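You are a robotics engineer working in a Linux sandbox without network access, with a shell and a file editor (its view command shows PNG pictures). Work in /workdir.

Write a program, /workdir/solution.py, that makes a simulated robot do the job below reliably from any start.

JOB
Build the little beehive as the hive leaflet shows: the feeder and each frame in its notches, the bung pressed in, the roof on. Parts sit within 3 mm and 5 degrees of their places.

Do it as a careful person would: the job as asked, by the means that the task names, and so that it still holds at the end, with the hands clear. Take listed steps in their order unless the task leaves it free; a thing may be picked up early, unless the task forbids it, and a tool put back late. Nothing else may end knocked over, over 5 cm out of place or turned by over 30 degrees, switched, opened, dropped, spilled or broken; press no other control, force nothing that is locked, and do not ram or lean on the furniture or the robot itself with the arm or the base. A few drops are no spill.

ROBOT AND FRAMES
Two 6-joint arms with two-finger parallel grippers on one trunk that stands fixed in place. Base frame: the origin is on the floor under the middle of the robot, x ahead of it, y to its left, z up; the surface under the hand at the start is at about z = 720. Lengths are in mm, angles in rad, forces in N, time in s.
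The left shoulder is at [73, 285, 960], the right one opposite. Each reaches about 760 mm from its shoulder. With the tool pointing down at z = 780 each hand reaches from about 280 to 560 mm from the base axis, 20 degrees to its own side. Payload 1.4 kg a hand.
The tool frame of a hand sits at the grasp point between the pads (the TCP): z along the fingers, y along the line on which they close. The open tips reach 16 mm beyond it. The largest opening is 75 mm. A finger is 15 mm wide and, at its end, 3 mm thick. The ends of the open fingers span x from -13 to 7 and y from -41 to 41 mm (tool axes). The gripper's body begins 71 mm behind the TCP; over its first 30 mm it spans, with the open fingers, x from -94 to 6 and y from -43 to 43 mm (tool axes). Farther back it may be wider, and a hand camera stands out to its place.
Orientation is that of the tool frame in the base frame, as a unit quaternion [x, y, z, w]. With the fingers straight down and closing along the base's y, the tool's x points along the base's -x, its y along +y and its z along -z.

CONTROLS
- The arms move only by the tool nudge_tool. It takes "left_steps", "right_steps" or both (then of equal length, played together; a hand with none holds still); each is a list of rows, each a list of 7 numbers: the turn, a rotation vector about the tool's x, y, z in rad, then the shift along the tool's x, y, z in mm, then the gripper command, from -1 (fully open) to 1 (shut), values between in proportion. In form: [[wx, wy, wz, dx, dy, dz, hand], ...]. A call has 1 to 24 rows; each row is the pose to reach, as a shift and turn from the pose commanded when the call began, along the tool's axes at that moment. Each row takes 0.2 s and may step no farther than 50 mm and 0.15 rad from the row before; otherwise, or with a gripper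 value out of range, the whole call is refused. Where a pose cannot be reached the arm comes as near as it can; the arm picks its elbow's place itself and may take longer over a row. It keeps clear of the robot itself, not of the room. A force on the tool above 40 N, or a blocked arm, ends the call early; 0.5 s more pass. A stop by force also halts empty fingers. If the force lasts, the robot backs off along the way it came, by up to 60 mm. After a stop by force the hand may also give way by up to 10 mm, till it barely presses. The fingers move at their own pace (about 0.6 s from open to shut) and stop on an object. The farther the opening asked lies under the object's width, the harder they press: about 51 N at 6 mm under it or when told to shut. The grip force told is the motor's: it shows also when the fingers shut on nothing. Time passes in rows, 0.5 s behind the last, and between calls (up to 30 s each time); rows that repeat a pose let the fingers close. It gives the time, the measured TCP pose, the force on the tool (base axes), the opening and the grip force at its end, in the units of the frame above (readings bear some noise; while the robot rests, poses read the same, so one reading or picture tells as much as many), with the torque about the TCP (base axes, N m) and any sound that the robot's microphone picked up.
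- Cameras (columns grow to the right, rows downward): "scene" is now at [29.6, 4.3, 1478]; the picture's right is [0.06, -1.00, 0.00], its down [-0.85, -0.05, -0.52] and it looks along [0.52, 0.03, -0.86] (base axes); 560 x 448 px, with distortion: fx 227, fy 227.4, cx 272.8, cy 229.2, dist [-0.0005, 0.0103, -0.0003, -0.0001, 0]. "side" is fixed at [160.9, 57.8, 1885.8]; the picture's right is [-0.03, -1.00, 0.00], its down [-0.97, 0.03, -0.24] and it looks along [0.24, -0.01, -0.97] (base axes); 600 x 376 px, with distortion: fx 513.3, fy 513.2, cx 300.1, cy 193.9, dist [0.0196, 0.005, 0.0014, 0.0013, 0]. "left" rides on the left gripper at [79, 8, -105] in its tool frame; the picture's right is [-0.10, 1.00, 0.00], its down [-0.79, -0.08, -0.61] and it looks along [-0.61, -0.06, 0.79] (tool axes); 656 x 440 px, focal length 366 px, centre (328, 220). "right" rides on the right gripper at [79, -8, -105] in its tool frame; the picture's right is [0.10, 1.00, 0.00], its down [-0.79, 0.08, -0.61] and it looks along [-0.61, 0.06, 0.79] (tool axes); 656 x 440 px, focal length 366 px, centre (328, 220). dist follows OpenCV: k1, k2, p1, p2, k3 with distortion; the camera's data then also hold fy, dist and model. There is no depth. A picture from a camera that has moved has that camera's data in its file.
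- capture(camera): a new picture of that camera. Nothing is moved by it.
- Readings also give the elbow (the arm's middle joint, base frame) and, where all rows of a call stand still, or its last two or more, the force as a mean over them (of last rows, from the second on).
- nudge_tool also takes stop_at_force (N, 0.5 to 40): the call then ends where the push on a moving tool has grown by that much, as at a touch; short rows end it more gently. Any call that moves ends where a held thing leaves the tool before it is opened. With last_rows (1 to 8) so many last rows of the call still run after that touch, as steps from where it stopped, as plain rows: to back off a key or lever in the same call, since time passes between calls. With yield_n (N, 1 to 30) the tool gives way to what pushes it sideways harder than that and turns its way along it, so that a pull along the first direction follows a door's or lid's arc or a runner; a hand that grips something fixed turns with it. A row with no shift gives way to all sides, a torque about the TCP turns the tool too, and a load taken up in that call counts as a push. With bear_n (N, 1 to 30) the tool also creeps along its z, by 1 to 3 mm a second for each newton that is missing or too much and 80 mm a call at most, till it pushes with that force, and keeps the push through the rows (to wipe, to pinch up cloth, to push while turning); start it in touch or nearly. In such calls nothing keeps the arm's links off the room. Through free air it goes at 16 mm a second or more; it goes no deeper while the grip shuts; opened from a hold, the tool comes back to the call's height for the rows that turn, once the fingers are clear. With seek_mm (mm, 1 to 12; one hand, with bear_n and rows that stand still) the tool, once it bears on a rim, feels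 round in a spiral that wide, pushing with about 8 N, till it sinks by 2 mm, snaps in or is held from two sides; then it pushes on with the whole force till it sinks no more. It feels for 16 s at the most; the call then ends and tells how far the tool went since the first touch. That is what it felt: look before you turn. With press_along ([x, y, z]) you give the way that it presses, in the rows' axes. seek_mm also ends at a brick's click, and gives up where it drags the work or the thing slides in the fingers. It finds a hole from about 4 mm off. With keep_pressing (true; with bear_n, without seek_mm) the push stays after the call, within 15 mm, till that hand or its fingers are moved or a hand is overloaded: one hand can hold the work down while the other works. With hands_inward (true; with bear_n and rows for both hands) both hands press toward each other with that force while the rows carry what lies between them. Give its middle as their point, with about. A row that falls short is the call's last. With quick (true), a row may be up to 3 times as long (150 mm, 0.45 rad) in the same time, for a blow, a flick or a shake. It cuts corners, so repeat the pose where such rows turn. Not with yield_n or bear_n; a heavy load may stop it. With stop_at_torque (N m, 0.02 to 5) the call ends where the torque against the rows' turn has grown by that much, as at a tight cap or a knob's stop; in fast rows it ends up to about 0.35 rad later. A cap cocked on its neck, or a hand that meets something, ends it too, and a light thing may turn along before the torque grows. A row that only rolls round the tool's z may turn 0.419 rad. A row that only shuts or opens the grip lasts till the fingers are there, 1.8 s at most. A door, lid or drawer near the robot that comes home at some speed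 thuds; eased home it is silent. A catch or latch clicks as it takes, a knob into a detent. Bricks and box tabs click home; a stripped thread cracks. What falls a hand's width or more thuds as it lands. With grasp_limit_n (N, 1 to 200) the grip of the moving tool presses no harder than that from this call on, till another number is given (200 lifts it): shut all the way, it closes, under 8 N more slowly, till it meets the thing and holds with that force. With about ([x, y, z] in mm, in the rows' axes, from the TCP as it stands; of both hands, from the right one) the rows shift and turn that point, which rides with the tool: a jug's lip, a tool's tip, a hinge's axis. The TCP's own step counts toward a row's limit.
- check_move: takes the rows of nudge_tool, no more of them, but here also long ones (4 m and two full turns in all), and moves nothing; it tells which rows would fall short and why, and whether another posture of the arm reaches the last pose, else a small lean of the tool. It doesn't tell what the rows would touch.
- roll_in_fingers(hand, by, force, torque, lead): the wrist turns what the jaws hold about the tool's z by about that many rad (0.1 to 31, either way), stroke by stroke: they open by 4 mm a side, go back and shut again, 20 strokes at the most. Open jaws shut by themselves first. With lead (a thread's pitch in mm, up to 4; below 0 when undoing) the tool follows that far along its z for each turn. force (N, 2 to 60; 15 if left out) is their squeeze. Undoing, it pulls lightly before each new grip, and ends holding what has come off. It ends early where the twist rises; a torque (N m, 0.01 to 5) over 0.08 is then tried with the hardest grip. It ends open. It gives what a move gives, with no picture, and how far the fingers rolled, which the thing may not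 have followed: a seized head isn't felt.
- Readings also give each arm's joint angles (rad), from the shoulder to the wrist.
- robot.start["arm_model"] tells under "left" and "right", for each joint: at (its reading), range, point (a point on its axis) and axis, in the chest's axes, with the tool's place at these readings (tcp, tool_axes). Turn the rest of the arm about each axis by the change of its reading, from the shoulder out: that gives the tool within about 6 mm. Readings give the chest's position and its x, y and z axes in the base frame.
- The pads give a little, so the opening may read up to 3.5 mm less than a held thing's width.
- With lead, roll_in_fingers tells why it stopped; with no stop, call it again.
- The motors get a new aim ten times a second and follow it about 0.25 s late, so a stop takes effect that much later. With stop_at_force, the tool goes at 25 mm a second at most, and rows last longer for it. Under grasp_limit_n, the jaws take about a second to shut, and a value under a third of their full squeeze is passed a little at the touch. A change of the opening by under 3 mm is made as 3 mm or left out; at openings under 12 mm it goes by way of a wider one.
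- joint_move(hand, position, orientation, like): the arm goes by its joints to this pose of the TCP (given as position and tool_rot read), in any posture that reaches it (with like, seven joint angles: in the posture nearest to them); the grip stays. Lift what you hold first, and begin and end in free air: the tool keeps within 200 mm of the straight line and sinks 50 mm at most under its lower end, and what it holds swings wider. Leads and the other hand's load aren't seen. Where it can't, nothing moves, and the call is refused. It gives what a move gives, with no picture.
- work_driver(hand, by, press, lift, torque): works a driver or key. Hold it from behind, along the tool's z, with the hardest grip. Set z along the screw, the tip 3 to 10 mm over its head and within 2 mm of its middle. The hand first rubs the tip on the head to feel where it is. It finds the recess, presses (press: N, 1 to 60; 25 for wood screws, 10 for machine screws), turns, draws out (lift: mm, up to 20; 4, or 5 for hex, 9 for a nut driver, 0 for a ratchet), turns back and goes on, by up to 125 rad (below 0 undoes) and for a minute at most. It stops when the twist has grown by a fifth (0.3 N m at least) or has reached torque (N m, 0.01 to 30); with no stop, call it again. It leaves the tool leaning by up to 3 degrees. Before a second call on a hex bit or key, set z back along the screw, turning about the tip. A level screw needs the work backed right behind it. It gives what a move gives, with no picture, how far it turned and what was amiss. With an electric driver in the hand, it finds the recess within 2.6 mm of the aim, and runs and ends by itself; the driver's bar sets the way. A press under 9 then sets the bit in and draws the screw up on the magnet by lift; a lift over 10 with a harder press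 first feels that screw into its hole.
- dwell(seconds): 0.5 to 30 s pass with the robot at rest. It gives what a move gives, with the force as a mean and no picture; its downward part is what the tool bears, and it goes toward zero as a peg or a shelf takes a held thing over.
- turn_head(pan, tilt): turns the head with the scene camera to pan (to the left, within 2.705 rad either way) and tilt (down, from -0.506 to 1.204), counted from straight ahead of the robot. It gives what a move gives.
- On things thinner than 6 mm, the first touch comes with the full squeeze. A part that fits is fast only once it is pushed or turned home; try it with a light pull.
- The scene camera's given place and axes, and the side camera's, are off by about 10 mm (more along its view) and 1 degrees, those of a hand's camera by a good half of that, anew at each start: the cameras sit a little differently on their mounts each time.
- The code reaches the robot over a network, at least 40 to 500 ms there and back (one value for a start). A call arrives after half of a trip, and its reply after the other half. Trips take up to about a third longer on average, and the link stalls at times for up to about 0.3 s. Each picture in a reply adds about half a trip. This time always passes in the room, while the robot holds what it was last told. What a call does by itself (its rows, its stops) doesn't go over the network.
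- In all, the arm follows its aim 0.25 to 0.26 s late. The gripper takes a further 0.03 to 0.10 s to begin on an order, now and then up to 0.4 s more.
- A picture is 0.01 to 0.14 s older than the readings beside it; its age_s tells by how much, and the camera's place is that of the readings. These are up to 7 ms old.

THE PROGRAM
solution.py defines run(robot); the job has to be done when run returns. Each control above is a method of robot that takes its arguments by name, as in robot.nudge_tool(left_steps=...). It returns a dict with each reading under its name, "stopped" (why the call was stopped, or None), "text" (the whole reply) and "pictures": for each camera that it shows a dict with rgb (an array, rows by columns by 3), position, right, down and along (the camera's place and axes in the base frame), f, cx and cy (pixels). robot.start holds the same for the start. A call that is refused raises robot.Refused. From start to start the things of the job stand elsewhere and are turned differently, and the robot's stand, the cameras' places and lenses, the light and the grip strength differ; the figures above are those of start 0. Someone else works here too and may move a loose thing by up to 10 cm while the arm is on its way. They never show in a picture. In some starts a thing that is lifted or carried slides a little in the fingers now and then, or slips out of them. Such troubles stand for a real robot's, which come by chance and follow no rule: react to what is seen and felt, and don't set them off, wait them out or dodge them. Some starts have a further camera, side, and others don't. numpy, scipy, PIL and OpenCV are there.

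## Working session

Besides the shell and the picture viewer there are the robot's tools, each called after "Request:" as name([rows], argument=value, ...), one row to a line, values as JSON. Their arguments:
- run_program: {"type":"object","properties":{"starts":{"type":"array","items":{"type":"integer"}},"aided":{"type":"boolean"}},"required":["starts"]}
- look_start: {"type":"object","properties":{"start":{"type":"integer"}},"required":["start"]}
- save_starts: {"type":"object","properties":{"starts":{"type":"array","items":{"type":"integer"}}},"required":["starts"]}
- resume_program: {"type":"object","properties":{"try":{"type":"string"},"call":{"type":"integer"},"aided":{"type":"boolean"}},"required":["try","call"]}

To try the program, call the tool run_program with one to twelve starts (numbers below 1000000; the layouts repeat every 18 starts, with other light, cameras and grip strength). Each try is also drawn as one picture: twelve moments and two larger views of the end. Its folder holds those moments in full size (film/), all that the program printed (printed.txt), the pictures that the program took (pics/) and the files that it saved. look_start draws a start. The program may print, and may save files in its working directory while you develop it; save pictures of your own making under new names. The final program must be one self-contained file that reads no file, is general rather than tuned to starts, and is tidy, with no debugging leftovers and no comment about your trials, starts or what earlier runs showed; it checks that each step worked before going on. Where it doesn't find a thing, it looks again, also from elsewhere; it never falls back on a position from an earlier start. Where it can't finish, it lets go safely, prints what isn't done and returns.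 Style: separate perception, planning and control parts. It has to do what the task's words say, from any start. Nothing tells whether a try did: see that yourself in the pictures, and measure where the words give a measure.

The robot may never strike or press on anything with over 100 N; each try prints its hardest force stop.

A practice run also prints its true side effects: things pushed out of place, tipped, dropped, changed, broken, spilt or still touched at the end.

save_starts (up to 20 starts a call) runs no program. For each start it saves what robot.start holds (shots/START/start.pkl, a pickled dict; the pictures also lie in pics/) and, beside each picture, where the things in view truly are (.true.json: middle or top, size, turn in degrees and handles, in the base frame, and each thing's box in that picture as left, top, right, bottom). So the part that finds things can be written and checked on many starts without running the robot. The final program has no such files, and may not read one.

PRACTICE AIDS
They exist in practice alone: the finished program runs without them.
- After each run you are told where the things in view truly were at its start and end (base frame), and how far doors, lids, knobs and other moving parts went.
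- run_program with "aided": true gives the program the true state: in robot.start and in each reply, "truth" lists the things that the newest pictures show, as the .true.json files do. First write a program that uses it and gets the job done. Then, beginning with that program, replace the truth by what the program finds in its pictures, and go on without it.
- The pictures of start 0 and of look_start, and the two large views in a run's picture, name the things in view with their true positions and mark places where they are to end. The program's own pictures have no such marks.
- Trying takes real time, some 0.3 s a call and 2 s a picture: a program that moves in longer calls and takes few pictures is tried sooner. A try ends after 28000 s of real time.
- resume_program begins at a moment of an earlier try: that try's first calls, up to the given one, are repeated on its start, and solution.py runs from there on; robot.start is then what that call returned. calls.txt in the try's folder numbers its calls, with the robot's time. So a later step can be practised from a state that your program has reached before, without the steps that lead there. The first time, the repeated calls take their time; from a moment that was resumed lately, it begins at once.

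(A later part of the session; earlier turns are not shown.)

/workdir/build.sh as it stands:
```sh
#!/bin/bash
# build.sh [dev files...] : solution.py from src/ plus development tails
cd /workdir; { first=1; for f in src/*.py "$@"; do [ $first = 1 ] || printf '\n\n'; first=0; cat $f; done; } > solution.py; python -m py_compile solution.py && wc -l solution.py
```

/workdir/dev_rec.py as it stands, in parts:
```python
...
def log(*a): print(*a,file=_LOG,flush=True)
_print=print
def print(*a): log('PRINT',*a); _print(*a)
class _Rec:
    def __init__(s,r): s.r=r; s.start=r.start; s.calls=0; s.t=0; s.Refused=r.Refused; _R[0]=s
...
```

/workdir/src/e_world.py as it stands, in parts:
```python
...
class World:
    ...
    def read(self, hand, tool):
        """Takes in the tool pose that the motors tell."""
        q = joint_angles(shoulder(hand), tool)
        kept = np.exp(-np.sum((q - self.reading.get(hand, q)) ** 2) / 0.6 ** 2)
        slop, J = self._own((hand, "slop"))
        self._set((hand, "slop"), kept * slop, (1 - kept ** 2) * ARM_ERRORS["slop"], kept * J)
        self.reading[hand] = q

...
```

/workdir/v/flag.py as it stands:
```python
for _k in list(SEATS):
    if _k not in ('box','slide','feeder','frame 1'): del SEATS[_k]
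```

```bash
cd /workdir && cat src/k_*.py src/l_*.py src/m_*.py src/n_*.py
```

```text
# ======================================================================================
# Perception IV: pictures from the hand cameras, and what they tell of known parts
# ======================================================================================

FAIR_FIT, SURE_FIT = 0.55, 0.7
LANDMARKS = ("floor", "box", "stock", "rack")


class Eyes:
    def __init__(self, robot, world):
        self.robot, self.world = robot, world

    def shoot(self, hand):
        picture = Picture(self.robot.capture(camera=hand)["pictures"][hand])
        self.world.read(hand, picture.told_pose @ inverse(CAMERA_MOUNT[hand]))
        picture.lens = self.world.value[hand, "lens"].copy()
        return picture

    def see_fingers(self, hand, picture):
        """Learns how the camera sits on its hand."""
        fingers = finger_outline(round(self.world.width[hand], 1))
        match = fit_body(picture, fingers, *self.world.in_camera(hand, hand), starts=300)
        if match.score > 0.65:
            self.world.take_match(hand, hand, match, picture.lens)

    def see(self, hand, picture, name, need=FAIR_FIT):
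        """Fits a part where it is believed to be; tells if it is there, or None where too little of it shows."""
        T, covariance = self.world.in_camera(hand, name)
        match = fit_body(picture, part_of(name).body, T, covariance, View(self.world, hand, picture).screens(name))
        if match.count < 20:
            return None
        if match.score > need:
            self.world.take_match(hand, name, match, picture.lens)
        return bool(match.score > need)

    def see_landmark(self, hand, picture, but=()):
        """Pins the camera's pose down by the large resting part that shows best."""
        view, world = View(self.world, hand, picture), self.world
        sizes = {name: len(Outline(picture, part_of(name).body, view.back @ world.pose(name), view.screens(name)))
                 for name in LANDMARKS if name in world.holder and name not in but and world.holder[name] not in SIDE}
        for name in sorted(sizes, key=sizes.get, reverse=True):
            if sizes[name] > 80 and self.see(hand, picture, name, 0.62):
                break

    def spot(self, hand, picture, name, zone, need):
        """Finds a large part in one picture, however little is known of the camera's pose."""
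        world, rest = self.world, shift(z=TABLE if name == "floor" else BOARD)
        sightings = search([View(world, hand, picture)], name, [rest], *zone, fits=4)
        sightings = [s for s in sightings if name not in world.holder or gap(s.T, world.pose(name))[1] < 15]
        if not sightings or sightings[0].rating < need:
            return False
        best = sightings[0]
        if not picture.inside(picture.project(apply(best.match.T, part_of(name).body.corners))).mean() > 0.8:
            return False
        if name not in world.holder:
            level = shift(*best.T[:2, 3]) @ turn("z", yaw_of(best.T)) @ rest
            world.put(name, level, spread((60, 60, 0.3), (0.1, 0.1, 10)))
        world.take_match(hand, name, best.match, picture.lens)
        return True
# ======================================================================================
# Control II: taking the cameras round to find the parts
# ======================================================================================

# In the floor's axes: each hand's side of the table, and points to look at there.
ZONES = {"left": ((-260, 170), (260, 560)), "right": ((-270, -620), (220, -40))}
SIGHTS = {"left": ((-130, 340), (80, 350)), "right": ((-230, -390), (-80, -420), (70, -380))}
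HOMES = {"crown": "right", "feeder": "right", "slide": "right", "bung": "right", "box": "left", "roof": "left"}


def middle_of(world, name):
    return apply(world.pose(name), part_of(name).body.middle)


def around(point, reach):
    return point[:2] - reach, point[:2] + reach


def lying_poses(name):
    levels = (BOARD,) if name == "stock" else (TABLE, BOARD)
    return [shift(z=z) @ rest for rest in part_of(name).rests for z in levels]


def stands_out(sightings, lead):
    """Whether the best sighting fits well, and better by so much than any other guess."""
    rivals = [s.weight for s in sightings if s.differs(sightings[0])]
    return bool(sightings) and sightings[0].rating > 0.58 and sightings[0].weight > max(rivals + [0]) + max(lead, 3)


class Scout:
    def __init__(self, world, arms, eyes):
        self.world, self.arms, self.eyes = world, arms, eyes

    def aim(self, hand, target, distance, direction, subjects=(), earlier=()):
        posture = viewpoint(self.world, hand, target, distance, direction, subjects, earlier)
        if posture is None:
            raise Mishap(f"the {hand} camera has no place to look from")
        self.arms.go(hand, posture, None if self.world.held(hand) else OPEN_WIDTH)
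        return self.eyes.shoot(hand)

    def view_of(self, hand, target, distance, direction, subjects=(), earlier=()):
        picture = self.aim(hand, target, distance, direction, subjects, earlier)
        self.eyes.see_landmark(hand, picture, subjects)
        return View(self.world, hand, picture)

    def on_table(self, x, y):
        return self.world.pose("floor")[:3, 3] + [x, y, 25]

    def zone(self, hand):
        return [self.on_table(*corner)[:2] for corner in ZONES[hand]]

    def anchor(self, hand):
        """Finds the hive's floor, and learns from it how the hand and its camera truly stand."""
        world, inward = self.world, -SIDE[hand]
        for k, (x, y) in enumerate(((450, 20), (570, 0), (370, 20), (450, -40), (570, 60), (500, 100), (500, -100))):
            known = "floor" in world.holder
            target = self.on_table(-35, 0) if known else np.array([x, y, 745.0])
            picture = self.aim(hand, target, 420 - 25 * k * known, (0.3 + 0.1 * k, 0.3 * inward, -1))
            self.eyes.see_fingers(hand, picture)
            zone = around(target, 90) if known else ((300, -200), (720, 200))
            if self.eyes.spot(hand, picture, "floor", zone, max(0.66 - 0.03 * k - 0.1 * known, 0.5)):
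                return View(world, hand, picture)
        raise Mishap("the hive's floor is not to be seen")

    def tour(self, hand, lean=0.0):
        """Views of a hand's side of the table."""
        return [self.view_of(hand, self.on_table(x, y), 400, (0.3 + x / 700, lean, -1)) for x, y in SIGHTS[hand]]

    def sight(self, name, views, zone, guesses=()):
        """Believes the best that the views show of a part, and gives all sightings."""
        sightings = search(views, name, lying_poses(name), *zone, guesses)
        self.world.forget(name)
        if sightings and sightings[0].rating > 0.45:
            best = sightings[0]
            doubt = best.covariance + doubt_about(part_of(name).body.middle, 2.5, 0.8)
            self.world.put(name, inverse(self.world.pose("floor")) @ best.T, doubt, on="floor")
        return sightings

    def settle(self, name, hand, views, zone, sightings):
        """Looks from ever new places till one sighting of a part stands out; tells if one does."""
        world, views, sights = self.world, list(views), []
        for attempt in range(7):
            if stands_out(sightings, 15 - 4 * len(sights)):
                return True
            if name in world.holder and len(sights) < 4:
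                distance = 170 + part_of(name).body.radius
                views.append(self.view_of(hand, middle_of(world, name), distance, (1, 0, -1), [name], sights))
                sights.append(views[-1].camera[:3, :3] @ FREE_RAY)
            else:
                x, y = (*SIGHTS[hand], (-150, 120 * SIDE[hand]))[attempt % (len(SIGHTS[hand]) + 1)]
                views.append(self.view_of(hand, self.on_table(x, y), 340, (0.4 + x / 700, 0.4 * (-1) ** attempt, -1)))
                zone, sights = self.zone(hand), []
            sightings = self.sight(name, views[-6:], zone, [s.T for s in sightings[:3]])
        world.forget(name)
        return False

    def survey(self):
        """Finds the floor, the rack and as many of the parts as show."""
        world = self.world
        for hand in SIDE:
            self.arms.park(hand)
        self.anchor("left")
        self.view_of("left", self.on_table(-40, 0), 320, (0.7, -0.3, -0.7))
        views = {"left": self.tour("left")}
        self.arms.park("left")
        self.anchor("right")
        for lean in (0.3, -0.2, 0.6):
            picture = self.aim("right", self.on_table(-115, -260), 350, (0.6, lean, -0.8))
            self.eyes.see_landmark("right", picture)
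            if self.eyes.spot("right", picture, "stock", self.zone("right"), FAIR_FIT):
                break
        views["right"] = [View(world, "right", picture)] + self.tour("right")
        guesses = [world.pose("stock")] if "stock" in world.holder else []
        sightings = self.sight("stock", views["right"], self.zone("right"), guesses)
        if not self.settle("stock", "right", views["right"], self.zone("right"), sightings):
            raise Mishap("the rack of frames is not to be seen")
        world.put("rack", pose(), spread(0.3, 0.05), on="stock")
        world.forget("stock")
        for name, y in zip(FRAMES, NOTCHES):
            world.put(name, shift(0, y, RACK_LEDGE), spread((1.5, 0.7, 0.3), 0.7), on="rack", holder="rack")
        hung = {"feeder": [world.pose("rack") @ shift(0, NOTCHES[5], RACK_LEDGE)]}
        found = {name: self.sight(name, views[hand], self.zone(hand), hung.get(name, ())) for name, hand in HOMES.items()}
        world.surveyed = True
        for name, hand in HOMES.items():
            if not stands_out(found[name], 15):
                self.arms.park(OTHER[hand])
                self.settle(name, hand, views[hand], self.zone(hand), found[name])
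# ======================================================================================
# Control III: taking, passing on and fitting parts
# ======================================================================================

FINGERTIPS = np.array([(x, y, 15.0) for x in (-10, 5) for y in (-15, 15)])


class Handler:
    def __init__(self, world, arms, eyes, scout):
        self.world, self.arms, self.eyes, self.scout = world, arms, eyes, scout

    def go_to(self, hand, tool, opening=None):
        posture, margin = Space.now(self.world, hand).solve(tool)
        if margin < -0.05:
            raise Mishap(f"the {hand} arm cannot reach its goal")
        self.arms.go(hand, posture, opening)

    # ---- taking

    def confirm(self, hand, name):
        """Looks at a part once more before it is taken; tells if it still lies where it was believed to."""
        world, part = self.world, part_of(name)
        before = world.pose(name)
        world.doubt(name, doubt_about(part.body.middle, 1.5, 1.0))
        picture = self.eyes.shoot(hand)
        self.eyes.see_landmark(hand, picture, [name])
        if not self.eyes.see(hand, picture, name, FAIR_FIT if world.holder[name] in SIDE else SURE_FIT):
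            if world.holder[name] in SIDE:
                raise Mishap(f"the {name} is not seen in the other hand")
            views, zone = [View(world, hand, picture)], around(middle_of(world, name), 130)
            sightings = self.scout.sight(name, views, zone, [before])
            if not sightings or sightings[0].rating < 0.5 or offset_of(name, sightings[0].T, before) > 6:
                self.scout.settle(name, hand, views, zone, sightings)
                return False
            self.eyes.see(hand, picture, name, 0.45)
        return offset_of(name, world.pose(name), before) < 12

    def take(self, hand, name, grasp):
        """Grips a part; tells if it did, or if the part was found elsewhere and a new plan is needed."""
        world, arms, giver = self.world, self.arms, self.world.holder[name]
        self.go_to(hand, world.pose(name) @ grasp.T @ shift(z=-APPROACH), grasp.opening)
        if abs(world.width[hand] - grasp.opening) > 2.5:
            arms.fingers(hand, grasp.opening)
        if not self.confirm(hand, name):
            return False
        tool = world.pose(name) @ grasp.T
        near = min(grasp.depth + 12, APPROACH - 8)
        arms.line(hand, tool @ shift(z=-near))
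        arms.line_up(hand, tool, -tool[:3, 2], FINGERTIPS, 1.5, near - 8)
        arms.line(hand, tool @ shift(z=-3), step=6.0, stop_at_force=14)
        if arms.stray(hand, tool, -tool[:3, 2], FINGERTIPS)[1] > 8:
            arms.line(hand, tool @ shift(z=-APPROACH))
            raise Mishap(f"the {hand} fingers met something on their way to the {name}")
        arms.line(hand, tool, step=6.0)
        arms.line_up(hand, tool, -tool[:3, 2], FINGERTIPS, 2.0, 0.0)
        arms.fingers(hand, 0)
        if not -4.5 < world.width[hand] - grasp.width < 3.5:
            arms.fingers(hand, grasp.opening)
            arms.line(hand, tool @ shift(z=-APPROACH))
            world.doubt(name, doubt_about(grasp.T, 5, 5))
            raise Mishap(f"the {hand} fingers did not close on the {name} as they should")
        if giver in SIDE:
            arms.fingers(giver, min(world.width[giver] + 20, OPEN_WIDTH))
        world.hand_to(name, hand, doubt_about(grasp.T, (0.7, 4, 0.7), (4, 1.5, 4)))
        world.take_fact(hand, name, inverse(grasp.T), doubt_about(grasp.T, (20, 0.7, 20), (1, 20, 1)))
        if giver in SIDE:
            arms.line(giver, world.pose(giver) @ shift(z=-APPROACH))
        return True

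    def check_load(self, hand, *others):
        """Looks how the held part lies in the fingers now; tells which of the other parts were seen too."""
        world, name = self.world, self.world.held(hand)
        self.feel_load(hand)
        picture = self.eyes.shoot(hand)
        seen = {other: self.eyes.see(hand, picture, other) for other in others}
        for mm, degrees in ((1.0, 1.5), (5, 8), (12, 20)):
            world.doubt(name, doubt_about(inverse(world.value[name]), (mm, 0.1, mm), (0.2, degrees, 0.2)))
            if self.eyes.see(hand, picture, name, 0.62 if mm == 1 else 0.5) is not False:
                return seen
        raise Mishap(f"the {name} is not seen in the {hand} hand")

    def feel_load(self, hand):
        if self.world.held(hand) and self.world.width[hand] < 4:
            raise Mishap(f"the {self.world.held(hand)} has slipped out of the {hand} hand")

    def lift(self, hand, height):
        stopped = self.arms.line(hand, shift(z=height) @ self.world.pose(hand), step=14.0)
        if stopped:
            raise Mishap(f"the {hand} arm was stopped while it lifted: {stopped}")
        self.check_load(hand)

    # ---- letting go

    def release(self, hand, opening, holder, doubt):
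        name = self.world.held(hand)
        self.arms.fingers(hand, opening)
        self.world.hand_to(name, holder, doubt)
        self.arms.line(hand, self.world.pose(hand) @ shift(z=-APPROACH))

    def set_down(self, hand, grasp, stop):
        """Puts the held part down on the way, to be taken anew."""
        world, name = self.world, self.world.held(hand)
        self.go_to(hand, shift(z=stop.rise) @ stop.T @ inverse(world.value[name]))
        self.check_load(hand)
        tool = stop.T @ inverse(world.value[name])
        self.arms.line(hand, shift(z=12) @ tool)
        self.arms.line(hand, shift(z=-2) @ tool, step=5.0, stop_at_force=10)
        self.release(hand, grasp.opening, None, doubt_about(part_of(name).body.middle, 2, 2))

    def install(self, hand, grasp, stop):
        """Brings the held part down into its place and lets it go there."""
        world, arms, name = self.world, self.arms, self.world.held(hand)
        seat, part = SEATS[name], part_of(name)
        place = inverse(world.pose(seat.base)) @ stop.T

        def tool(height):
            return world.pose(seat.base) @ shift(z=height) @ place @ inverse(world.value[name])

        def outline():
            return apply(world.value[name], part.body.corners)

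        self.go_to(hand, tool(max(stop.rise, seat.entry + 15)))
        self.look_at_seat(hand, seat)
        arms.line_up(hand, tool(0), UP, outline(), 4.0, max(stop.rise, seat.entry + 15) - 6)
        arms.line(hand, tool(seat.entry + 12))
        arms.line_up(hand, tool(0), UP, outline(), 2.5, seat.entry + 6)
        self.look_at_seat(hand, seat)
        arms.line_up(hand, tool(0), UP, outline(), seat.play, seat.entry)
        for push in (1.5, 4.0):
            arms.line(hand, tool(-push), step=5.0, stop_at_force=10)
            self.look_at_seat(hand, seat)
            across, height = misfit(world, name)
            if height < 2.0:
                break
        if height > 3.0 or across > 3.0:
            self.lift(hand, stop.rise - height)
            raise Mishap(f"the {name} did not go into its place")
        self.release(hand, grasp.opening, seat.base, doubt_about(part.body.middle, 1.2, 1.0))

    def look_at_seat(self, hand, seat):
        self.check_load(hand, seat.base)
# ======================================================================================
# The job
# ======================================================================================

class Builder:
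    def __init__(self, robot):
        self.world = World()
        self.arms, self.eyes = Arms(robot, self.world), Eyes(robot, self.world)
        self.scout = Scout(self.world, self.arms, self.eyes)
        self.handler = Handler(self.world, self.arms, self.eyes, self.scout)

    def advance(self, name):
        """Plans the part's way from where it is now, and does the next thing on it; tells if that was the last."""
        world, handler, seat = self.world, self.handler, SEATS[name]
        goals = [world.pose(seat.base) @ seat.place @ T for T in part_of(name).alike]
        way = Itinerary(world, name, goals)
        legs = way.plan()
        if legs is None:
            raise Mishap(f"the {name} is out of reach")
        hand, grasp, stop = legs[0]
        self.arms.park(OTHER[hand])
        if world.holder[name] != hand:
            if handler.take(hand, name, grasp):
                handler.lift(hand, way.stops[0].rise)
        elif len(legs) == 1:
            handler.install(hand, grasp, stop)
            return self.inspect(hand, name)
        elif stop.in_air:
            handler.go_to(hand, stop.T @ grasp.T)
            handler.check_load(hand)
            handler.take(legs[1][0], name, legs[1][1])
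        else:
            handler.set_down(hand, grasp, stop)
        return False

    def inspect(self, hand, name):
        picture = self.eyes.shoot(hand)
        seen = [self.eyes.see(hand, picture, other) for other in (SEATS[name].base, name)]
        across, height = misfit(self.world, name)
        return seen[1] and across < 2.5 and height < 2.5

    def fit(self, name):
        for _ in range(10):
            try:
                if self.advance(name):
                    return True
            except Mishap as mishap:
                print(mishap)
        return False


def run(robot):
    builder = Builder(robot)
    builder.scout.survey()
    for name in SEATS:
        if not builder.fit(name):
            print("Not done:", name)
            break
    for hand in SIDE:
        builder.arms.park(hand)
```

Request:
run_program(starts=[0,3,7,9])

```text
start 0: the program crashed; ended at 3 s after 1 calls; force stops 0; side effects: none; picture: runs/011_start0/film.png
truly, at the start (base frame, mm): hive box middle [395.0, 395.0, 782.0], turned -93.0 degrees; entrance slide middle [560.0, -445.0, 731.0], turned -170.0 degrees; comb frame middle [431.0, -137.0, 776.0], turned -92.0 degrees; comb frame middle [430.0, -171.0, 776.0], turned -92.0 degrees; comb frame middle [429.0, -205.0, 776.0], turned -92.0 degrees; comb frame middle [428.0, -239.0, 776.0], turned -92.0 degrees; comb frame middle [427.0, -273.0, 776.0], turned -92.0 degrees; syrup feeder middle [429.0, -413.0, 770.0], turned -54.0 degrees; crown board middle [590.0, -242.0, 743.0], turned -92.0 degrees; hive roof middle [581.0, 384.0, 763.0], turned -93.0 degrees; cork bung middle [319.0, -428.0, 731.0], turned 175.0 degrees; hive floor middle [495.0, 50.0, 739.0], turned -90.0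 degrees; frame board middle [509.0, -270.0, 767.0], turned -92.0 degrees; bottled plums jar middle [313.0, -670.0, 1003.0], turned -176.0 degrees; bottled plums jar middle [436.0, -670.0, 1003.0], turned 168.0 degrees
truly, at the end (base frame, mm): hive box middle [395.0, 395.0, 782.0], turned -93.0 degrees; entrance slide middle [560.0, -445.0, 731.0], turned -170.0 degrees; comb frame middle [431.0, -137.0, 776.0], turned -92.0 degrees; comb frame middle [430.0, -171.0, 776.0], turned -92.0 degrees; comb frame middle [429.0, -205.0, 776.0], turned -92.0 degrees; comb frame middle [428.0, -239.0, 776.0], turned -92.0 degrees; comb frame middle [427.0, -273.0, 776.0], turned -92.0 degrees; syrup feeder middle [429.0, -413.0, 770.0], turned -54.0 degrees; crown board middle [590.0, -242.0, 743.0], turned -92.0 degrees; hive roof middle [581.0, 384.0, 763.0], turned -93.0 degrees; cork bung middle [319.0, -428.0, 731.0], turned 175.0 degrees; frame board middle [509.0, -270.0, 767.0], turned -92.0 degrees; bottled plums jar middle [313.0, -670.0, 1003.0], turned -176.0 degrees; bottled plums jar middle [436.0, -670.0, 1003.0], turned 168.0 degrees; hive box board middle [491.0, 390.0, 725.0], turned -93.0 degrees
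Traceback (most recent call last):
  File "solution.py", line 2099, in run
    try: _run(_Rec(robot))
         ~~~~^^^^^^^^^^^^^
  File "solution.py", line 2047, in run
    builder.scout.survey()
    ~~~~~~~~~~~~~~~~~~~~^^
  File "solution.py", line 1822, in survey
    self.arms.park(hand)
    ~~~~~~~~~~~~~~^^^^^^
  File "solution.py", line 1646, in park
    self.go(hand, PARK)
    ~~~~~~~^^^^^^^^^^^^
  File "solution.py", line 2078, in g
    r=f(self,*a,**k); post(self,r,*a,**k); return r
                      ~~~~^^^^^^^^^^^^^^^
  File "solution.py", line 2093, in <lambda>
    _wrap(Arms,'go',lambda s,r,h,q,*a: log('  go',h,s.world.pose(h)[:3,3],'call',s.robot.calls))
                                       ~~~^^^^^^^^^^^^^^^^^^^^^^^^^^^^^^^^^^^^^^^^^^^^^^^^^^^^^
  File "solution.py", line 2061, in log
    def log(*a): print(*a,file=_LOG,flush=True)
                 ~~~~~^^^^^^^^^^^^^^^^^^^^^^^^^
TypeError: print() got an unexpected keyword argument 'file'

During handling of the above exception, another exception occurred:

Traceback (most recent call last):
  File "solution.py", line 2100, in run
    except Exception: log(traceback.format_exc()); raise
                      ~~~^^^^^^^^^^^^^^^^^^^^^^^^
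  File "solution.py", line 2061, in log
    def log(*a): print(*a,file=_LOG,flush=True)
                 ~~~~~^^^^^^^^^^^^^^^^^^^^^^^^^
TypeError: print() got an unexpected keyword argument 'file'

start 3: the program crashed; ended at 3 s after 1 calls; force stops 0; side effects: none; picture: runs/011_start3/film.png
truly, at the start (base frame, mm): hive box middle [305.0, 473.0, 782.0], turned 73.0 degrees; entrance slide middle [419.0, -412.0, 728.0], turned -3.0 degrees; comb frame middle [334.0, -129.0, 776.0], turned -91.0 degrees; comb frame middle [334.0, -163.0, 776.0], turned -91.0 degrees; comb frame middle [333.0, -197.0, 776.0], turned -91.0 degrees; comb frame middle [333.0, -231.0, 776.0], turned -91.0 degrees; comb frame middle [333.0, -265.0, 776.0], turned -91.0 degrees; syrup feeder middle [332.0, -299.0, 776.0], turned -91.0 degrees; crown board middle [495.0, -230.0, 743.0], turned -91.0 degrees; hive roof middle [555.0, 420.0, 760.0], turned 94.0 degrees; cork bung middle [242.0, -464.0, 731.0], turned 63.0 degrees; frame board middle [415.0, -260.0, 767.0], turned -91.0 degrees; hive floor middle [395.0, 50.0, 739.0], turned -90.0 degrees; bottled plums jar middle [336.0, -670.0, 1003.0], turned 168.0 degrees; hive box board middle [388.0, 375.0, 725.0], turned -91.0 degrees; hive leaflet middle [688.0, 33.0, 853.0], turned -91.0 degrees
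truly, at the end (base frame, mm): hive box middle [305.0, 473.0, 782.0], turned 73.0 degrees; entrance slide middle [419.0, -412.0, 728.0], turned -3.0 degrees; comb frame middle [334.0, -129.0, 776.0], turned -91.0 degrees; comb frame middle [334.0, -163.0, 776.0], turned -91.0 degrees; comb frame middle [333.0, -197.0, 776.0], turned -91.0 degrees; comb frame middle [333.0, -231.0, 776.0], turned -91.0 degrees; comb frame middle [333.0, -265.0, 776.0], turned -91.0 degrees; syrup feeder middle [332.0, -299.0, 776.0], turned -91.0 degrees; crown board middle [495.0, -230.0, 743.0], turned -91.0 degrees; hive roof middle [555.0, 420.0, 760.0], turned 94.0 degrees; cork bung middle [242.0, -464.0, 731.0], turned 63.0 degrees; frame board middle [415.0, -260.0, 767.0], turned -91.0 degrees; bottled plums jar middle [336.0, -670.0, 1003.0], turned 168.0 degrees; hive box board middle [388.0, 375.0, 725.0], turned -91.0 degrees; hive floor middle [395.0, 50.0, 739.0], turned -90.0 degrees
Traceback (most recent call last):
  File "solution.py", line 2099, in run
    try: _run(_Rec(robot))
         ~~~~^^^^^^^^^^^^^
  File "solution.py", line 2047, in run
    builder.scout.survey()
    ~~~~~~~~~~~~~~~~~~~~^^
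  File "solution.py", line 1822, in survey
    self.arms.park(hand)
    ~~~~~~~~~~~~~~^^^^^^
  File "solution.py", line 1646, in park
    self.go(hand, PARK)
    ~~~~~~~^^^^^^^^^^^^
  File "solution.py", line 2078, in g
    r=f(self,*a,**k); post(self,r,*a,**k); return r
                      ~~~~^^^^^^^^^^^^^^^
  File "solution.py", line 2093, in <lambda>
    _wrap(Arms,'go',lambda s,r,h,q,*a: log('  go',h,s.world.pose(h)[:3,3],'call',s.robot.calls))
                                       ~~~^^^^^^^^^^^^^^^^^^^^^^^^^^^^^^^^^^^^^^^^^^^^^^^^^^^^^
  File "solution.py", line 2061, in log
    def log(*a): print(*a,file=_LOG,flush=True)
                 ~~~~~^^^^^^^^^^^^^^^^^^^^^^^^^
TypeError: print() got an unexpected keyword argument 'file'

During handling of the above exception, another exception occurred:

Traceback (most recent call last):
  File "solution.py", line 2100, in run
    except Exception: log(traceback.format_exc()); raise
                      ~~~^^^^^^^^^^^^^^^^^^^^^^^^
  File "solution.py", line 2061, in log
    def log(*a): print(*a,file=_LOG,flush=True)
                 ~~~~~^^^^^^^^^^^^^^^^^^^^^^^^^
TypeError: print() got an unexpected keyword argument 'file'

start 7: the program crashed; ended at 2 s after 1 calls; force stops 0; side effects: none; picture: runs/011_start7/film.png
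truly, at the start (base frame, mm): hive box middle [337.0, 337.0, 782.0], turned -89.0 degrees; entrance slide middle [302.0, -547.0, 725.0], turned 146.0 degrees; comb frame middle [358.0, -190.0, 776.0], turned -90.0 degrees; comb frame middle [358.0, -224.0, 776.0], turned -90.0 degrees; comb frame middle [358.0, -258.0, 776.0], turned -90.0 degrees; comb frame middle [358.0, -292.0, 776.0], turned -90.0 degrees; comb frame middle [358.0, -326.0, 776.0], turned -90.0 degrees; syrup feeder middle [496.0, -513.0, 760.0], turned 120.0 degrees; crown board middle [520.0, -290.0, 743.0], turned -90.0 degrees; hive roof middle [559.0, 428.0, 760.0], turned 123.0 degrees; cork bung middle [262.0, -397.0, 731.0], turned 51.0 degrees; frame board middle [440.0, -320.0, 767.0], turned -90.0 degrees; hive floor middle [445.0, 0.0, 739.0], turned -90.0 degrees; hive box board middle [434.0, 339.0, 725.0], turned -89.0 degrees; bottled plums jar middle [263.0, -720.0, 1003.0], turned -176.0 degrees; bottled plums jar middle [386.0, -720.0, 1003.0], turned 168.0 degrees
truly, at the end (base frame, mm): hive box middle [337.0, 337.0, 782.0], turned -89.0 degrees; entrance slide middle [302.0, -547.0, 725.0], turned 146.0 degrees; comb frame middle [358.0, -190.0, 776.0], turned -90.0 degrees; comb frame middle [358.0, -224.0, 776.0], turned -90.0 degrees; comb frame middle [358.0, -258.0, 776.0], turned -90.0 degrees; comb frame middle [358.0, -292.0, 776.0], turned -90.0 degrees; comb frame middle [358.0, -326.0, 776.0], turned -90.0 degrees; syrup feeder middle [496.0, -513.0, 760.0], turned 120.0 degrees; crown board middle [520.0, -290.0, 743.0], turned -90.0 degrees; hive roof middle [559.0, 428.0, 760.0], turned 123.0 degrees; cork bung middle [262.0, -397.0, 731.0], turned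 51.0 degrees; frame board middle [440.0, -320.0, 767.0], turned -90.0 degrees; hive floor middle [445.0, 0.0, 739.0], turned -90.0 degrees; hive box board middle [434.0, 339.0, 725.0], turned -89.0 degrees; bottled plums jar middle [263.0, -720.0, 1003.0], turned -176.0 degrees; bottled plums jar middle [386.0, -720.0, 1003.0], turned 168.0 degrees
Traceback (most recent call last):
  File "solution.py", line 2099, in run
    try: _run(_Rec(robot))
         ~~~~^^^^^^^^^^^^^
  File "solution.py", line 2047, in run
    builder.scout.survey()
    ~~~~~~~~~~~~~~~~~~~~^^
  File "solution.py", line 1822, in survey
    self.arms.park(hand)
    ~~~~~~~~~~~~~~^^^^^^
  File "solution.py", line 1646, in park
    self.go(hand, PARK)
    ~~~~~~~^^^^^^^^^^^^
  File "solution.py", line 2078, in g
    r=f(self,*a,**k); post(self,r,*a,**k); return r
                      ~~~~^^^^^^^^^^^^^^^
  File "solution.py", line 2093, in <lambda>
    _wrap(Arms,'go',lambda s,r,h,q,*a: log('  go',h,s.world.pose(h)[:3,3],'call',s.robot.calls))
                                       ~~~^^^^^^^^^^^^^^^^^^^^^^^^^^^^^^^^^^^^^^^^^^^^^^^^^^^^^
  File "solution.py", line 2061, in log
    def log(*a): print(*a,file=_LOG,flush=True)
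                 ~~~~~^^^^^^^^^^^^^^^^^^^^^^^^^
TypeError: print() got an unexpected keyword argument 'file'

During handling of the above exception, another exception occurred:

Traceback (most recent call last):
  File "solution.py", line 2100, in run
    except Exception: log(traceback.format_exc()); raise
                      ~~~^^^^^^^^^^^^^^^^^^^^^^^^
  File "solution.py", line 2061, in log
    def log(*a): print(*a,file=_LOG,flush=True)
                 ~~~~~^^^^^^^^^^^^^^^^^^^^^^^^^
TypeError: print() got an unexpected keyword argument 'file'

start 9: the program crashed; ended at 2 s after 1 calls; force stops 0; side effects: none; picture: runs/011_start9/film.png
truly, at the start (base frame, mm): hive box middle [359.0, 386.0, 782.0], turned -90.0 degrees; entrance slide middle [292.0, -436.0, 728.0], turned -84.0 degrees; comb frame middle [378.0, -136.0, 776.0], turned -92.0 degrees; comb frame middle [376.0, -170.0, 776.0], turned -92.0 degrees; comb frame middle [375.0, -204.0, 776.0], turned -92.0 degrees; comb frame middle [374.0, -238.0, 776.0], turned -92.0 degrees; comb frame middle [373.0, -272.0, 776.0], turned -92.0 degrees; syrup feeder middle [416.0, -481.0, 760.0], turned -110.0 degrees; crown board middle [536.0, -241.0, 743.0], turned -92.0 degrees; hive roof middle [594.0, 437.0, 763.0], turned -40.0 degrees; cork bung middle [260.0, -277.0, 731.0], turned 112.0 degrees; hive floor middle [445.0, 50.0, 739.0], turned -90.0 degrees; frame board middle [455.0, -268.0, 767.0], turned -92.0 degrees; hive box board middle [456.0, 386.0, 725.0], turned -90.0 degrees; hive leaflet middle [740.0, 50.0, 853.0], turned -90.0 degrees
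truly, at the end (base frame, mm): hive box middle [359.0, 386.0, 782.0], turned -90.0 degrees; entrance slide middle [292.0, -436.0, 728.0], turned -84.0 degrees; comb frame middle [378.0, -136.0, 776.0], turned -92.0 degrees; comb frame middle [376.0, -170.0, 776.0], turned -92.0 degrees; comb frame middle [375.0, -204.0, 776.0], turned -92.0 degrees; comb frame middle [374.0, -238.0, 776.0], turned -92.0 degrees; comb frame middle [373.0, -272.0, 776.0], turned -92.0 degrees; syrup feeder middle [416.0, -481.0, 760.0], turned -110.0 degrees; crown board middle [536.0, -241.0, 743.0], turned -92.0 degrees; hive roof middle [594.0, 437.0, 763.0], turned -40.0 degrees; cork bung middle [260.0, -277.0, 731.0], turned 112.0 degrees; frame board middle [455.0, -268.0, 767.0], turned -92.0 degrees; hive floor middle [445.0, 50.0, 739.0], turned -90.0 degrees; hive box board middle [456.0, 386.0, 725.0], turned -90.0 degrees
Traceback (most recent call last):
  File "solution.py", line 2099, in run
    try: _run(_Rec(robot))
         ~~~~^^^^^^^^^^^^^
  File "solution.py", line 2047, in run
    builder.scout.survey()
    ~~~~~~~~~~~~~~~~~~~~^^
  File "solution.py", line 1822, in survey
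    self.arms.park(hand)
    ~~~~~~~~~~~~~~^^^^^^
  File "solution.py", line 1646, in park
    self.go(hand, PARK)
    ~~~~~~~^^^^^^^^^^^^
  File "solution.py", line 2078, in g
    r=f(self,*a,**k); post(self,r,*a,**k); return r
                      ~~~~^^^^^^^^^^^^^^^
  File "solution.py", line 2093, in <lambda>
    _wrap(Arms,'go',lambda s,r,h,q,*a: log('  go',h,s.world.pose(h)[:3,3],'call',s.robot.calls))
                                       ~~~^^^^^^^^^^^^^^^^^^^^^^^^^^^^^^^^^^^^^^^^^^^^^^^^^^^^^
  File "solution.py", line 2061, in log
    def log(*a): print(*a,file=_LOG,flush=True)
                 ~~~~~^^^^^^^^^^^^^^^^^^^^^^^^^
TypeError: print() got an unexpected keyword argument 'file'

During handling of the above exception, another exception occurred:

Traceback (most recent call last):
  File "solution.py", line 2100, in run
    except Exception: log(traceback.format_exc()); raise
                      ~~~^^^^^^^^^^^^^^^^^^^^^^^^
  File "solution.py", line 2061, in log
    def log(*a): print(*a,file=_LOG,flush=True)
                 ~~~~~^^^^^^^^^^^^^^^^^^^^^^^^^
TypeError: print() got an unexpected keyword argument 'file'
```

```bash
cd /workdir && python - <<'E'
s=open('dev_rec.py').read()
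s=s.replace("def log(*a): print(*a,file=_LOG,flush=True)\n_print=print\n","_print=print\ndef log(*a): _print(*a,file=_LOG,flush=True)\n")
s=s.replace("except Exception: log(traceback.format_exc()); raise","except Exception: log(traceback.format_exc()); _print('CRASH')")
open('dev_rec.py','w').write(s)
E
./build.sh dev_rec.py v/flag.py
```

```text
2104 solution.py
```

Request:
run_program(starts=[0,7])

```text
start 0: the program ran to its end; ended at 174 s after 71 calls; force stops 0; side effects: none; picture: runs/012_start0/film.png
truly, at the start (base frame, mm): hive box middle [395.0, 395.0, 782.0], turned -93.0 degrees; entrance slide middle [560.0, -445.0, 731.0], turned -170.0 degrees; comb frame middle [431.0, -137.0, 776.0], turned -92.0 degrees; comb frame middle [430.0, -171.0, 776.0], turned -92.0 degrees; comb frame middle [429.0, -205.0, 776.0], turned -92.0 degrees; comb frame middle [428.0, -239.0, 776.0], turned -92.0 degrees; comb frame middle [427.0, -273.0, 776.0], turned -92.0 degrees; syrup feeder middle [429.0, -413.0, 770.0], turned -54.0 degrees; crown board middle [590.0, -242.0, 743.0], turned -92.0 degrees; hive roof middle [581.0, 384.0, 763.0], turned -93.0 degrees; cork bung middle [319.0, -428.0, 731.0], turned 175.0 degrees; hive floor middle [495.0, 50.0, 739.0], turned -90.0 degrees; frame board middle [509.0, -270.0, 767.0], turned -92.0 degrees; bottled plums jar middle [313.0, -670.0, 1003.0], turned -176.0 degrees; bottled plums jar middle [436.0, -670.0, 1003.0], turned 168.0 degrees
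truly, at the end (base frame, mm): hive box middle [509.0, 50.0, 802.0], turned -90.0 degrees; entrance slide middle [560.0, -445.0, 731.0], turned -170.0 degrees; comb frame middle [431.0, -137.0, 776.0], turned -92.0 degrees; comb frame middle [430.0, -171.0, 776.0], turned -92.0 degrees; comb frame middle [429.0, -205.0, 776.0], turned -92.0 degrees; comb frame middle [428.0, -239.0, 776.0], turned -92.0 degrees; comb frame middle [427.0, -273.0, 776.0], turned -92.0 degrees; syrup feeder middle [429.0, -413.0, 770.0], turned -54.0 degrees; crown board middle [590.0, -242.0, 743.0], turned -92.0 degrees; hive roof middle [581.0, 384.0, 763.0], turned -93.0 degrees; cork bung middle [319.0, -428.0, 731.0], turned 175.0 degrees; bottled plums jar middle [313.0, -670.0, 1003.0], turned -176.0 degrees; bottled plums jar middle [436.0, -670.0, 1003.0], turned 168.0 degrees; hive box board middle [491.0, 390.0, 725.0], turned -93.0 degrees; frame board middle [509.0, -270.0, 767.0], turned -92.0 degrees
the slide is out of reach
the slide is out of reach
the slide is out of reach
the slide is out of reach
the slide is out of reach
the slide is out of reach
the slide is out of reach
the slide is out of reach
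the slide is out of reach
the slide is out of reach
Not done: slide

start 7: the program ran to its end; ended at 213 s after 144 calls; force stops 0; side effects: hive body is still touched; picture: runs/012_start7/film.png
truly, at the start (base frame, mm): hive box middle [337.0, 337.0, 782.0], turned -89.0 degrees; entrance slide middle [302.0, -547.0, 725.0], turned 146.0 degrees; comb frame middle [358.0, -190.0, 776.0], turned -90.0 degrees; comb frame middle [358.0, -224.0, 776.0], turned -90.0 degrees; comb frame middle [358.0, -258.0, 776.0], turned -90.0 degrees; comb frame middle [358.0, -292.0, 776.0], turned -90.0 degrees; comb frame middle [358.0, -326.0, 776.0], turned -90.0 degrees; syrup feeder middle [496.0, -513.0, 760.0], turned 120.0 degrees; crown board middle [520.0, -290.0, 743.0], turned -90.0 degrees; hive roof middle [559.0, 428.0, 760.0], turned 123.0 degrees; cork bung middle [262.0, -397.0, 731.0], turned 51.0 degrees; frame board middle [440.0, -320.0, 767.0], turned -90.0 degrees; hive floor middle [445.0, 0.0, 739.0], turned -90.0 degrees; hive box board middle [434.0, 339.0, 725.0], turned -89.0 degrees; bottled plums jar middle [263.0, -720.0, 1003.0], turned -176.0 degrees; bottled plums jar middle [386.0, -720.0, 1003.0], turned 168.0 degrees
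truly, at the end (base frame, mm): hive box middle [275.0, -348.0, 1077.0], turned -180.0 degrees; entrance slide middle [302.0, -547.0, 725.0], turned 146.0 degrees; comb frame middle [358.0, -190.0, 776.0], turned -90.0 degrees; comb frame middle [358.0, -224.0, 776.0], turned -90.0 degrees; comb frame middle [358.0, -258.0, 776.0], turned -90.0 degrees; comb frame middle [358.0, -292.0, 776.0], turned -90.0 degrees; comb frame middle [358.0, -326.0, 776.0], turned -90.0 degrees; syrup feeder middle [496.0, -513.0, 760.0], turned 120.0 degrees; crown board middle [520.0, -290.0, 743.0], turned -90.0 degrees; hive roof middle [559.0, 429.0, 760.0], turned 123.0 degrees; cork bung middle [262.0, -397.0, 731.0], turned 51.0 degrees; frame board middle [440.0, -320.0, 767.0], turned -90.0 degrees; hive box board middle [434.0, 339.0, 725.0], turned -89.0 degrees; bottled plums jar middle [263.0, -720.0, 1003.0], turned -176.0 degrees
the box did not go into its place
the box did not go into its place
the box did not go into its place
Not done: box
```

```bash
cd /workdir; cat runs/012_start0/log.txt | cut -c1-200; grep -c . v/ps.txt; grep robot_link v/ps.txt | head -3
```

```text
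  go left [ 264.8  299.5 1101.3] call 1
  go right [ 265.1 -299.1 1103.3] call 2
  go left [ 348.7  124.4 1003.4] call 3
shot 1 left call 4 t 6 real 21 cpu 1 mem 118
   spot floor True
  go left [378.9  78.6 911. ] call 5
shot 2 left call 6 t 10 real 37 cpu 3 mem 228
   see floor True 0.87 n810 [-0.1 -2.5  1.3 -0.4 -0.5  0.2]
  go left [298.2 307.2 988.9] call 7
shot 3 left call 8 t 14 real 50 cpu 4 mem 228
   see floor True 0.78 n240 [-1.6  6.  -3.   0.6  0.3  0.4]
  go left [465.3 366.3 989.6] call 9
shot 4 left call 10 t 16 real 58 cpu 4 mem 228
   see floor True 0.80 n352 [-1.1  5.4 -5.   0.6  0.3  0.2]
  go left [ 264.5  303.6 1106.8] call 11
  go right [ 344.4  -25.  1008.4] call 12
shot 5 right call 13 t 23 real 81 cpu 4 mem 228
   spot floor False
  go right [359.  -9. 985.] call 14
shot 6 right call 15 t 26 real 92 cpu 6 mem 232
   spot floor False
  go right [366.6   1.1 967.1] call 16
shot 7 right call 17 t 28 real 103 cpu 7 mem 234
   spot floor False
  go right [350.3  27.8 927.4] call 18
shot 8 right call 19 t 32 real 118 cpu 9 mem 234
   spot floor False
  go right [361.6  35.6 911.1] call 20
shot 9 right call 21 t 34 real 128 cpu 11 mem 236
   spot floor False
  go right [390.9  26.1 893.4] call 22
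shot 10 right call 23 t 38 real 142 cpu 12 mem 236
   spot floor True
  go right [ 285.4 -234.8  939. ] call 24
shot 11 right call 25 t 42 real 160 cpu 14 mem 236
   see floor True 0.68 n542 [ -2.3  -2.4 -16.3  -0.6   0.8   0. ]
   spot stock True
  go right [ 268.9 -289.4 1014.3] call 26
shot 12 right call 27 t 49 real 187 cpu 16 mem 337
   see stock True 0.67 n1164 [ 1.7 -4.7  3.  -0.7 -0.8  0.4]
  go right [ 337.9 -296.5  995.2] call 28
shot 13 right call 29 t 52 real 199 cpu 16 mem 337
   see stock True 0.65 n1239 [-0.9 -2.4 -0.8 -0.4  0.2 -0.2]
  go right [ 467.7 -281.8  994.8] call 30
shot 14 right call 31 t 54 real 210 cpu 17 mem 337
   see stock True 0.74 n1054 [-0.4 -1.9  0.  -0.1  0.  -0.2]
  sight stock 0.81:1732(431,-237,773|0/0) 0.77:1501(436,-145,773|179/0) 0.77:1499(436,-145,773|179/0)
  sight crown 0.77:220(595,-224,744|-179/0) 0.74:213(594,-223,743|0/0) 0.74:211(594,-224,743|0/0)
  sight feeder 0.83:164(438,-399,772|37/1) 0.53:26(459,-413,729|35/86) 0.40:-15(449,-419,739|39/86)
  sight slide 0.58:20(704,-19,752|-158/105) 0.58:16(708,-17,733|-159/74) 0.59:15(670,-41,735|-61/77)
  sight bung 0.62:12(331,-415,735|7/0) 0.44:-0(685,22,733|7/2) 0.44:-1(667,13,743|0/3)
  sight box 0.95:577(380,393,781|-3/0) 0.92:497(388,393,781|176/0) 0.92:496(389,394,780|176/0)
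  sight roof 0.90:224(567,381,759|176/0) 0.67:104(566,409,763|176/1) 0.62:90(571,402,755|173/4)
  go right [ 528.9 -282.4  907.1] call 32
shot 15 right call 33 t 83 real 341 cpu 41 mem 496
   see rack True 0.64 n150 [ 1.2 -2.  -1.6 -0.4 -0.4 -0.1]
  sight crown 0.76:358(595,-224,744|0/0) 0.77:356(595,-224,744|-179/0) 0.77:355(595,-224,744|-179/0)
  go right [ 529.4 -167.3  906.1] call 34
shot 16 right call 35 t 90 real 375 cpu 46 mem 519
   see rack True 0.69 n242 [ 0.   3.2  0.3  0.8  0.2 -0.1]
  sight crown 0.74:473(594,-223,743|0/0) 0.74:458(595,-223,743|-179/0) 0.56:197(595,-338,742|-179/0)
  go right [635.  -28.3 824. ] call 36
shot 17 right call 37 t 98 real 418 cpu 52 mem 564
  sight slide 0.56:33(691,-29,725|-55/72) 0.55:32(696,-33,743|123/75) 0.55:29(704,-20,736|-159/75)
  go right [609.3 -96.1 828.2] call 38
shot 18 right call 39 t 108 real 468 cpu 60 mem 564
   see floor True 0.91 n220 [ 0.  -0.2 -0.4 -0.1 -0.1  0.1]
  sight slide 0.59:66(696,-33,744|120/76) 0.59:60(691,-31,726|-56/72) 0.58:58(691,-30,725|-53/70)
  go right [602.7 -40.4 867.2] call 40
shot 19 right call 41 t 120 real 527 cpu 69 mem 590
  sight slide 0.60:82(721,-14,729|-177/83) 0.56:60(696,-34,745|131/74) 0.56:57(690,-31,726|-55/72)
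  go right [ 316.4 -414.5  812.7] call 43
shot 20 right call 44 t 134 real 595 cpu 78 mem 615
   see rack True 0.66 n415 [-0.3 -0.6  0.8 -0.1 -0.2  0.2]
  sight bung 0.75:46(331,-416,728|0/1) 0.44:-0(685,23,734|7/4) 0.42:-3(412,-544,731|0/0)
PLAN box ['l w13 t0'] 0.5
  go right [ 258.4 -305.7 1102.3] call 45
  go left [325.7 394.9 858.6] call 46
shot 21 left call 47 t 142 real 633 cpu 80 mem 615
   see floor True 0.90 n225 [-0.2 -1.1 -0.1 -0.1  0.  -0. ]
   see box True 0.81 n650 [-2.1 14.3  2.1  0.3  0.1  2. ]
PLAN box ['l w13 t0'] 0.5
  go left [324.  407.5 858.6] call 48
shot 22 left call 49 t 144 real 642 cpu 80 mem 615
   see floor True 0.89 n204 [ 0.1 -0.3 -0.2 -0.1  0.   0. ]
   see box True 0.85 n581 [-0.5  0.1  0.1  0.  -0.   0.1]
  line_up True [ 1.1 34.3] call 50
  line_up True [ 0.7 -0.1] call 52
  fingers left 0 13.7 50.7 [-1.9, -0.7, 0.5]
shot 23 left call 56 t 152 real 693 cpu 81 mem 615
   see box True 0.86 n308 [ 0.1  0.3  0.1  0.2 -0.1 -0.1]
PLAN box ['l w13 t0'] 0.1
  go left [460.3  67.3 849.5] call 58
shot 24 left call 59 t 158 real 737 cpu 81 mem 615
   see floor True 0.76 n224 [-0.3 -3.5  1.8 -0.3 -0.2  0. ]
   see box True 0.85 n304 [-0.  -0.  -0.2 -0.   0.   0. ]
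  line_up True [ 1.5 18. ] call 61
  line_up True [ 2.  24.6] call 62
shot 25 left call 63 t 162 real 761 cpu 82 mem 615
   see floor True 0.67 n99 [ 0.2  0.   0.4 -0.  -0.1 -0. ]
   see box True 0.87 n308 [ 0.   0.1  0.   0.  -0.   0. ]
  line_up True [ 1.3 24.8] call 63
  NOTE 64 stopped in row 6 (left hand): the force on the tool changed by as much as was asked; the commanded pose now lies on the row's line, as far along as the tool got ["stopped in row 6 (left hand
shot 26 left call 65 t 164 real 781 cpu 82 mem 615
   see floor True 0.92 n52 [-0.5  0.  -0.   0.   0.  -0. ]
   see box True 0.88 n305 [-0.   0.   0.1  0.   0.  -0. ]
  misfit box [2.3 5.7] sd [0.3 0.4 0.4 0.2 0.2 0.1] [-2.1 -1.8 34.5]
shot 27 left call 67 t 166 real 795 cpu 83 mem 615
   see floor True 0.91 n55 [-0.1 -0.3  0.   0.   0.  -0. ]
   see box True 0.87 n308 [ 0.   0.2 -0.   0.1  0.   0.1]
  misfit box [ 1.  -0.3] sd [0.2 0.3 0.4 0.1 0.1 0.1] [-0.8 -0.8 29.3]
  fingers left 41.9 41.7 0.0 [0.7, -0.4, -0.2]
shot 28 left call 70 t 169 real 813 cpu 83 mem 615
   see floor True 0.76 n97 [ 0.3 -1.   0.4 -0.1 -0.   0. ]
   see box True 0.84 n595 [-0.8 -0.7  0.6  0.   0.2 -0. ]
  misfit box [0.5 0.5] sd [0.3 0.4 0.6 0.1 0.1 0.1] [ 0.1 -0.4 30.2]
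PLAN slide None 0.0
PRINT the slide is out of reach
PLAN slide None 0.0
PRINT the slide is out of reach
PLAN slide None 0.0
PRINT the slide is out of reach
PLAN slide None 0.0
PRINT the slide is out of reach
PLAN slide None 0.0
PRINT the slide is out of reach
PLAN slide None 0.0
PRINT the slide is out of reach
PLAN slide None 0.0
PRINT the slide is out of reach
PLAN slide None 0.0
PRINT the slide is out of reach
PLAN slide None 0.0
PRINT the slide is out of reach
PLAN slide None 0.0
PRINT the slide is out of reach
PRINT Not done: slide
  go left [ 266.7  301.5 1102.6] call 71
90
```

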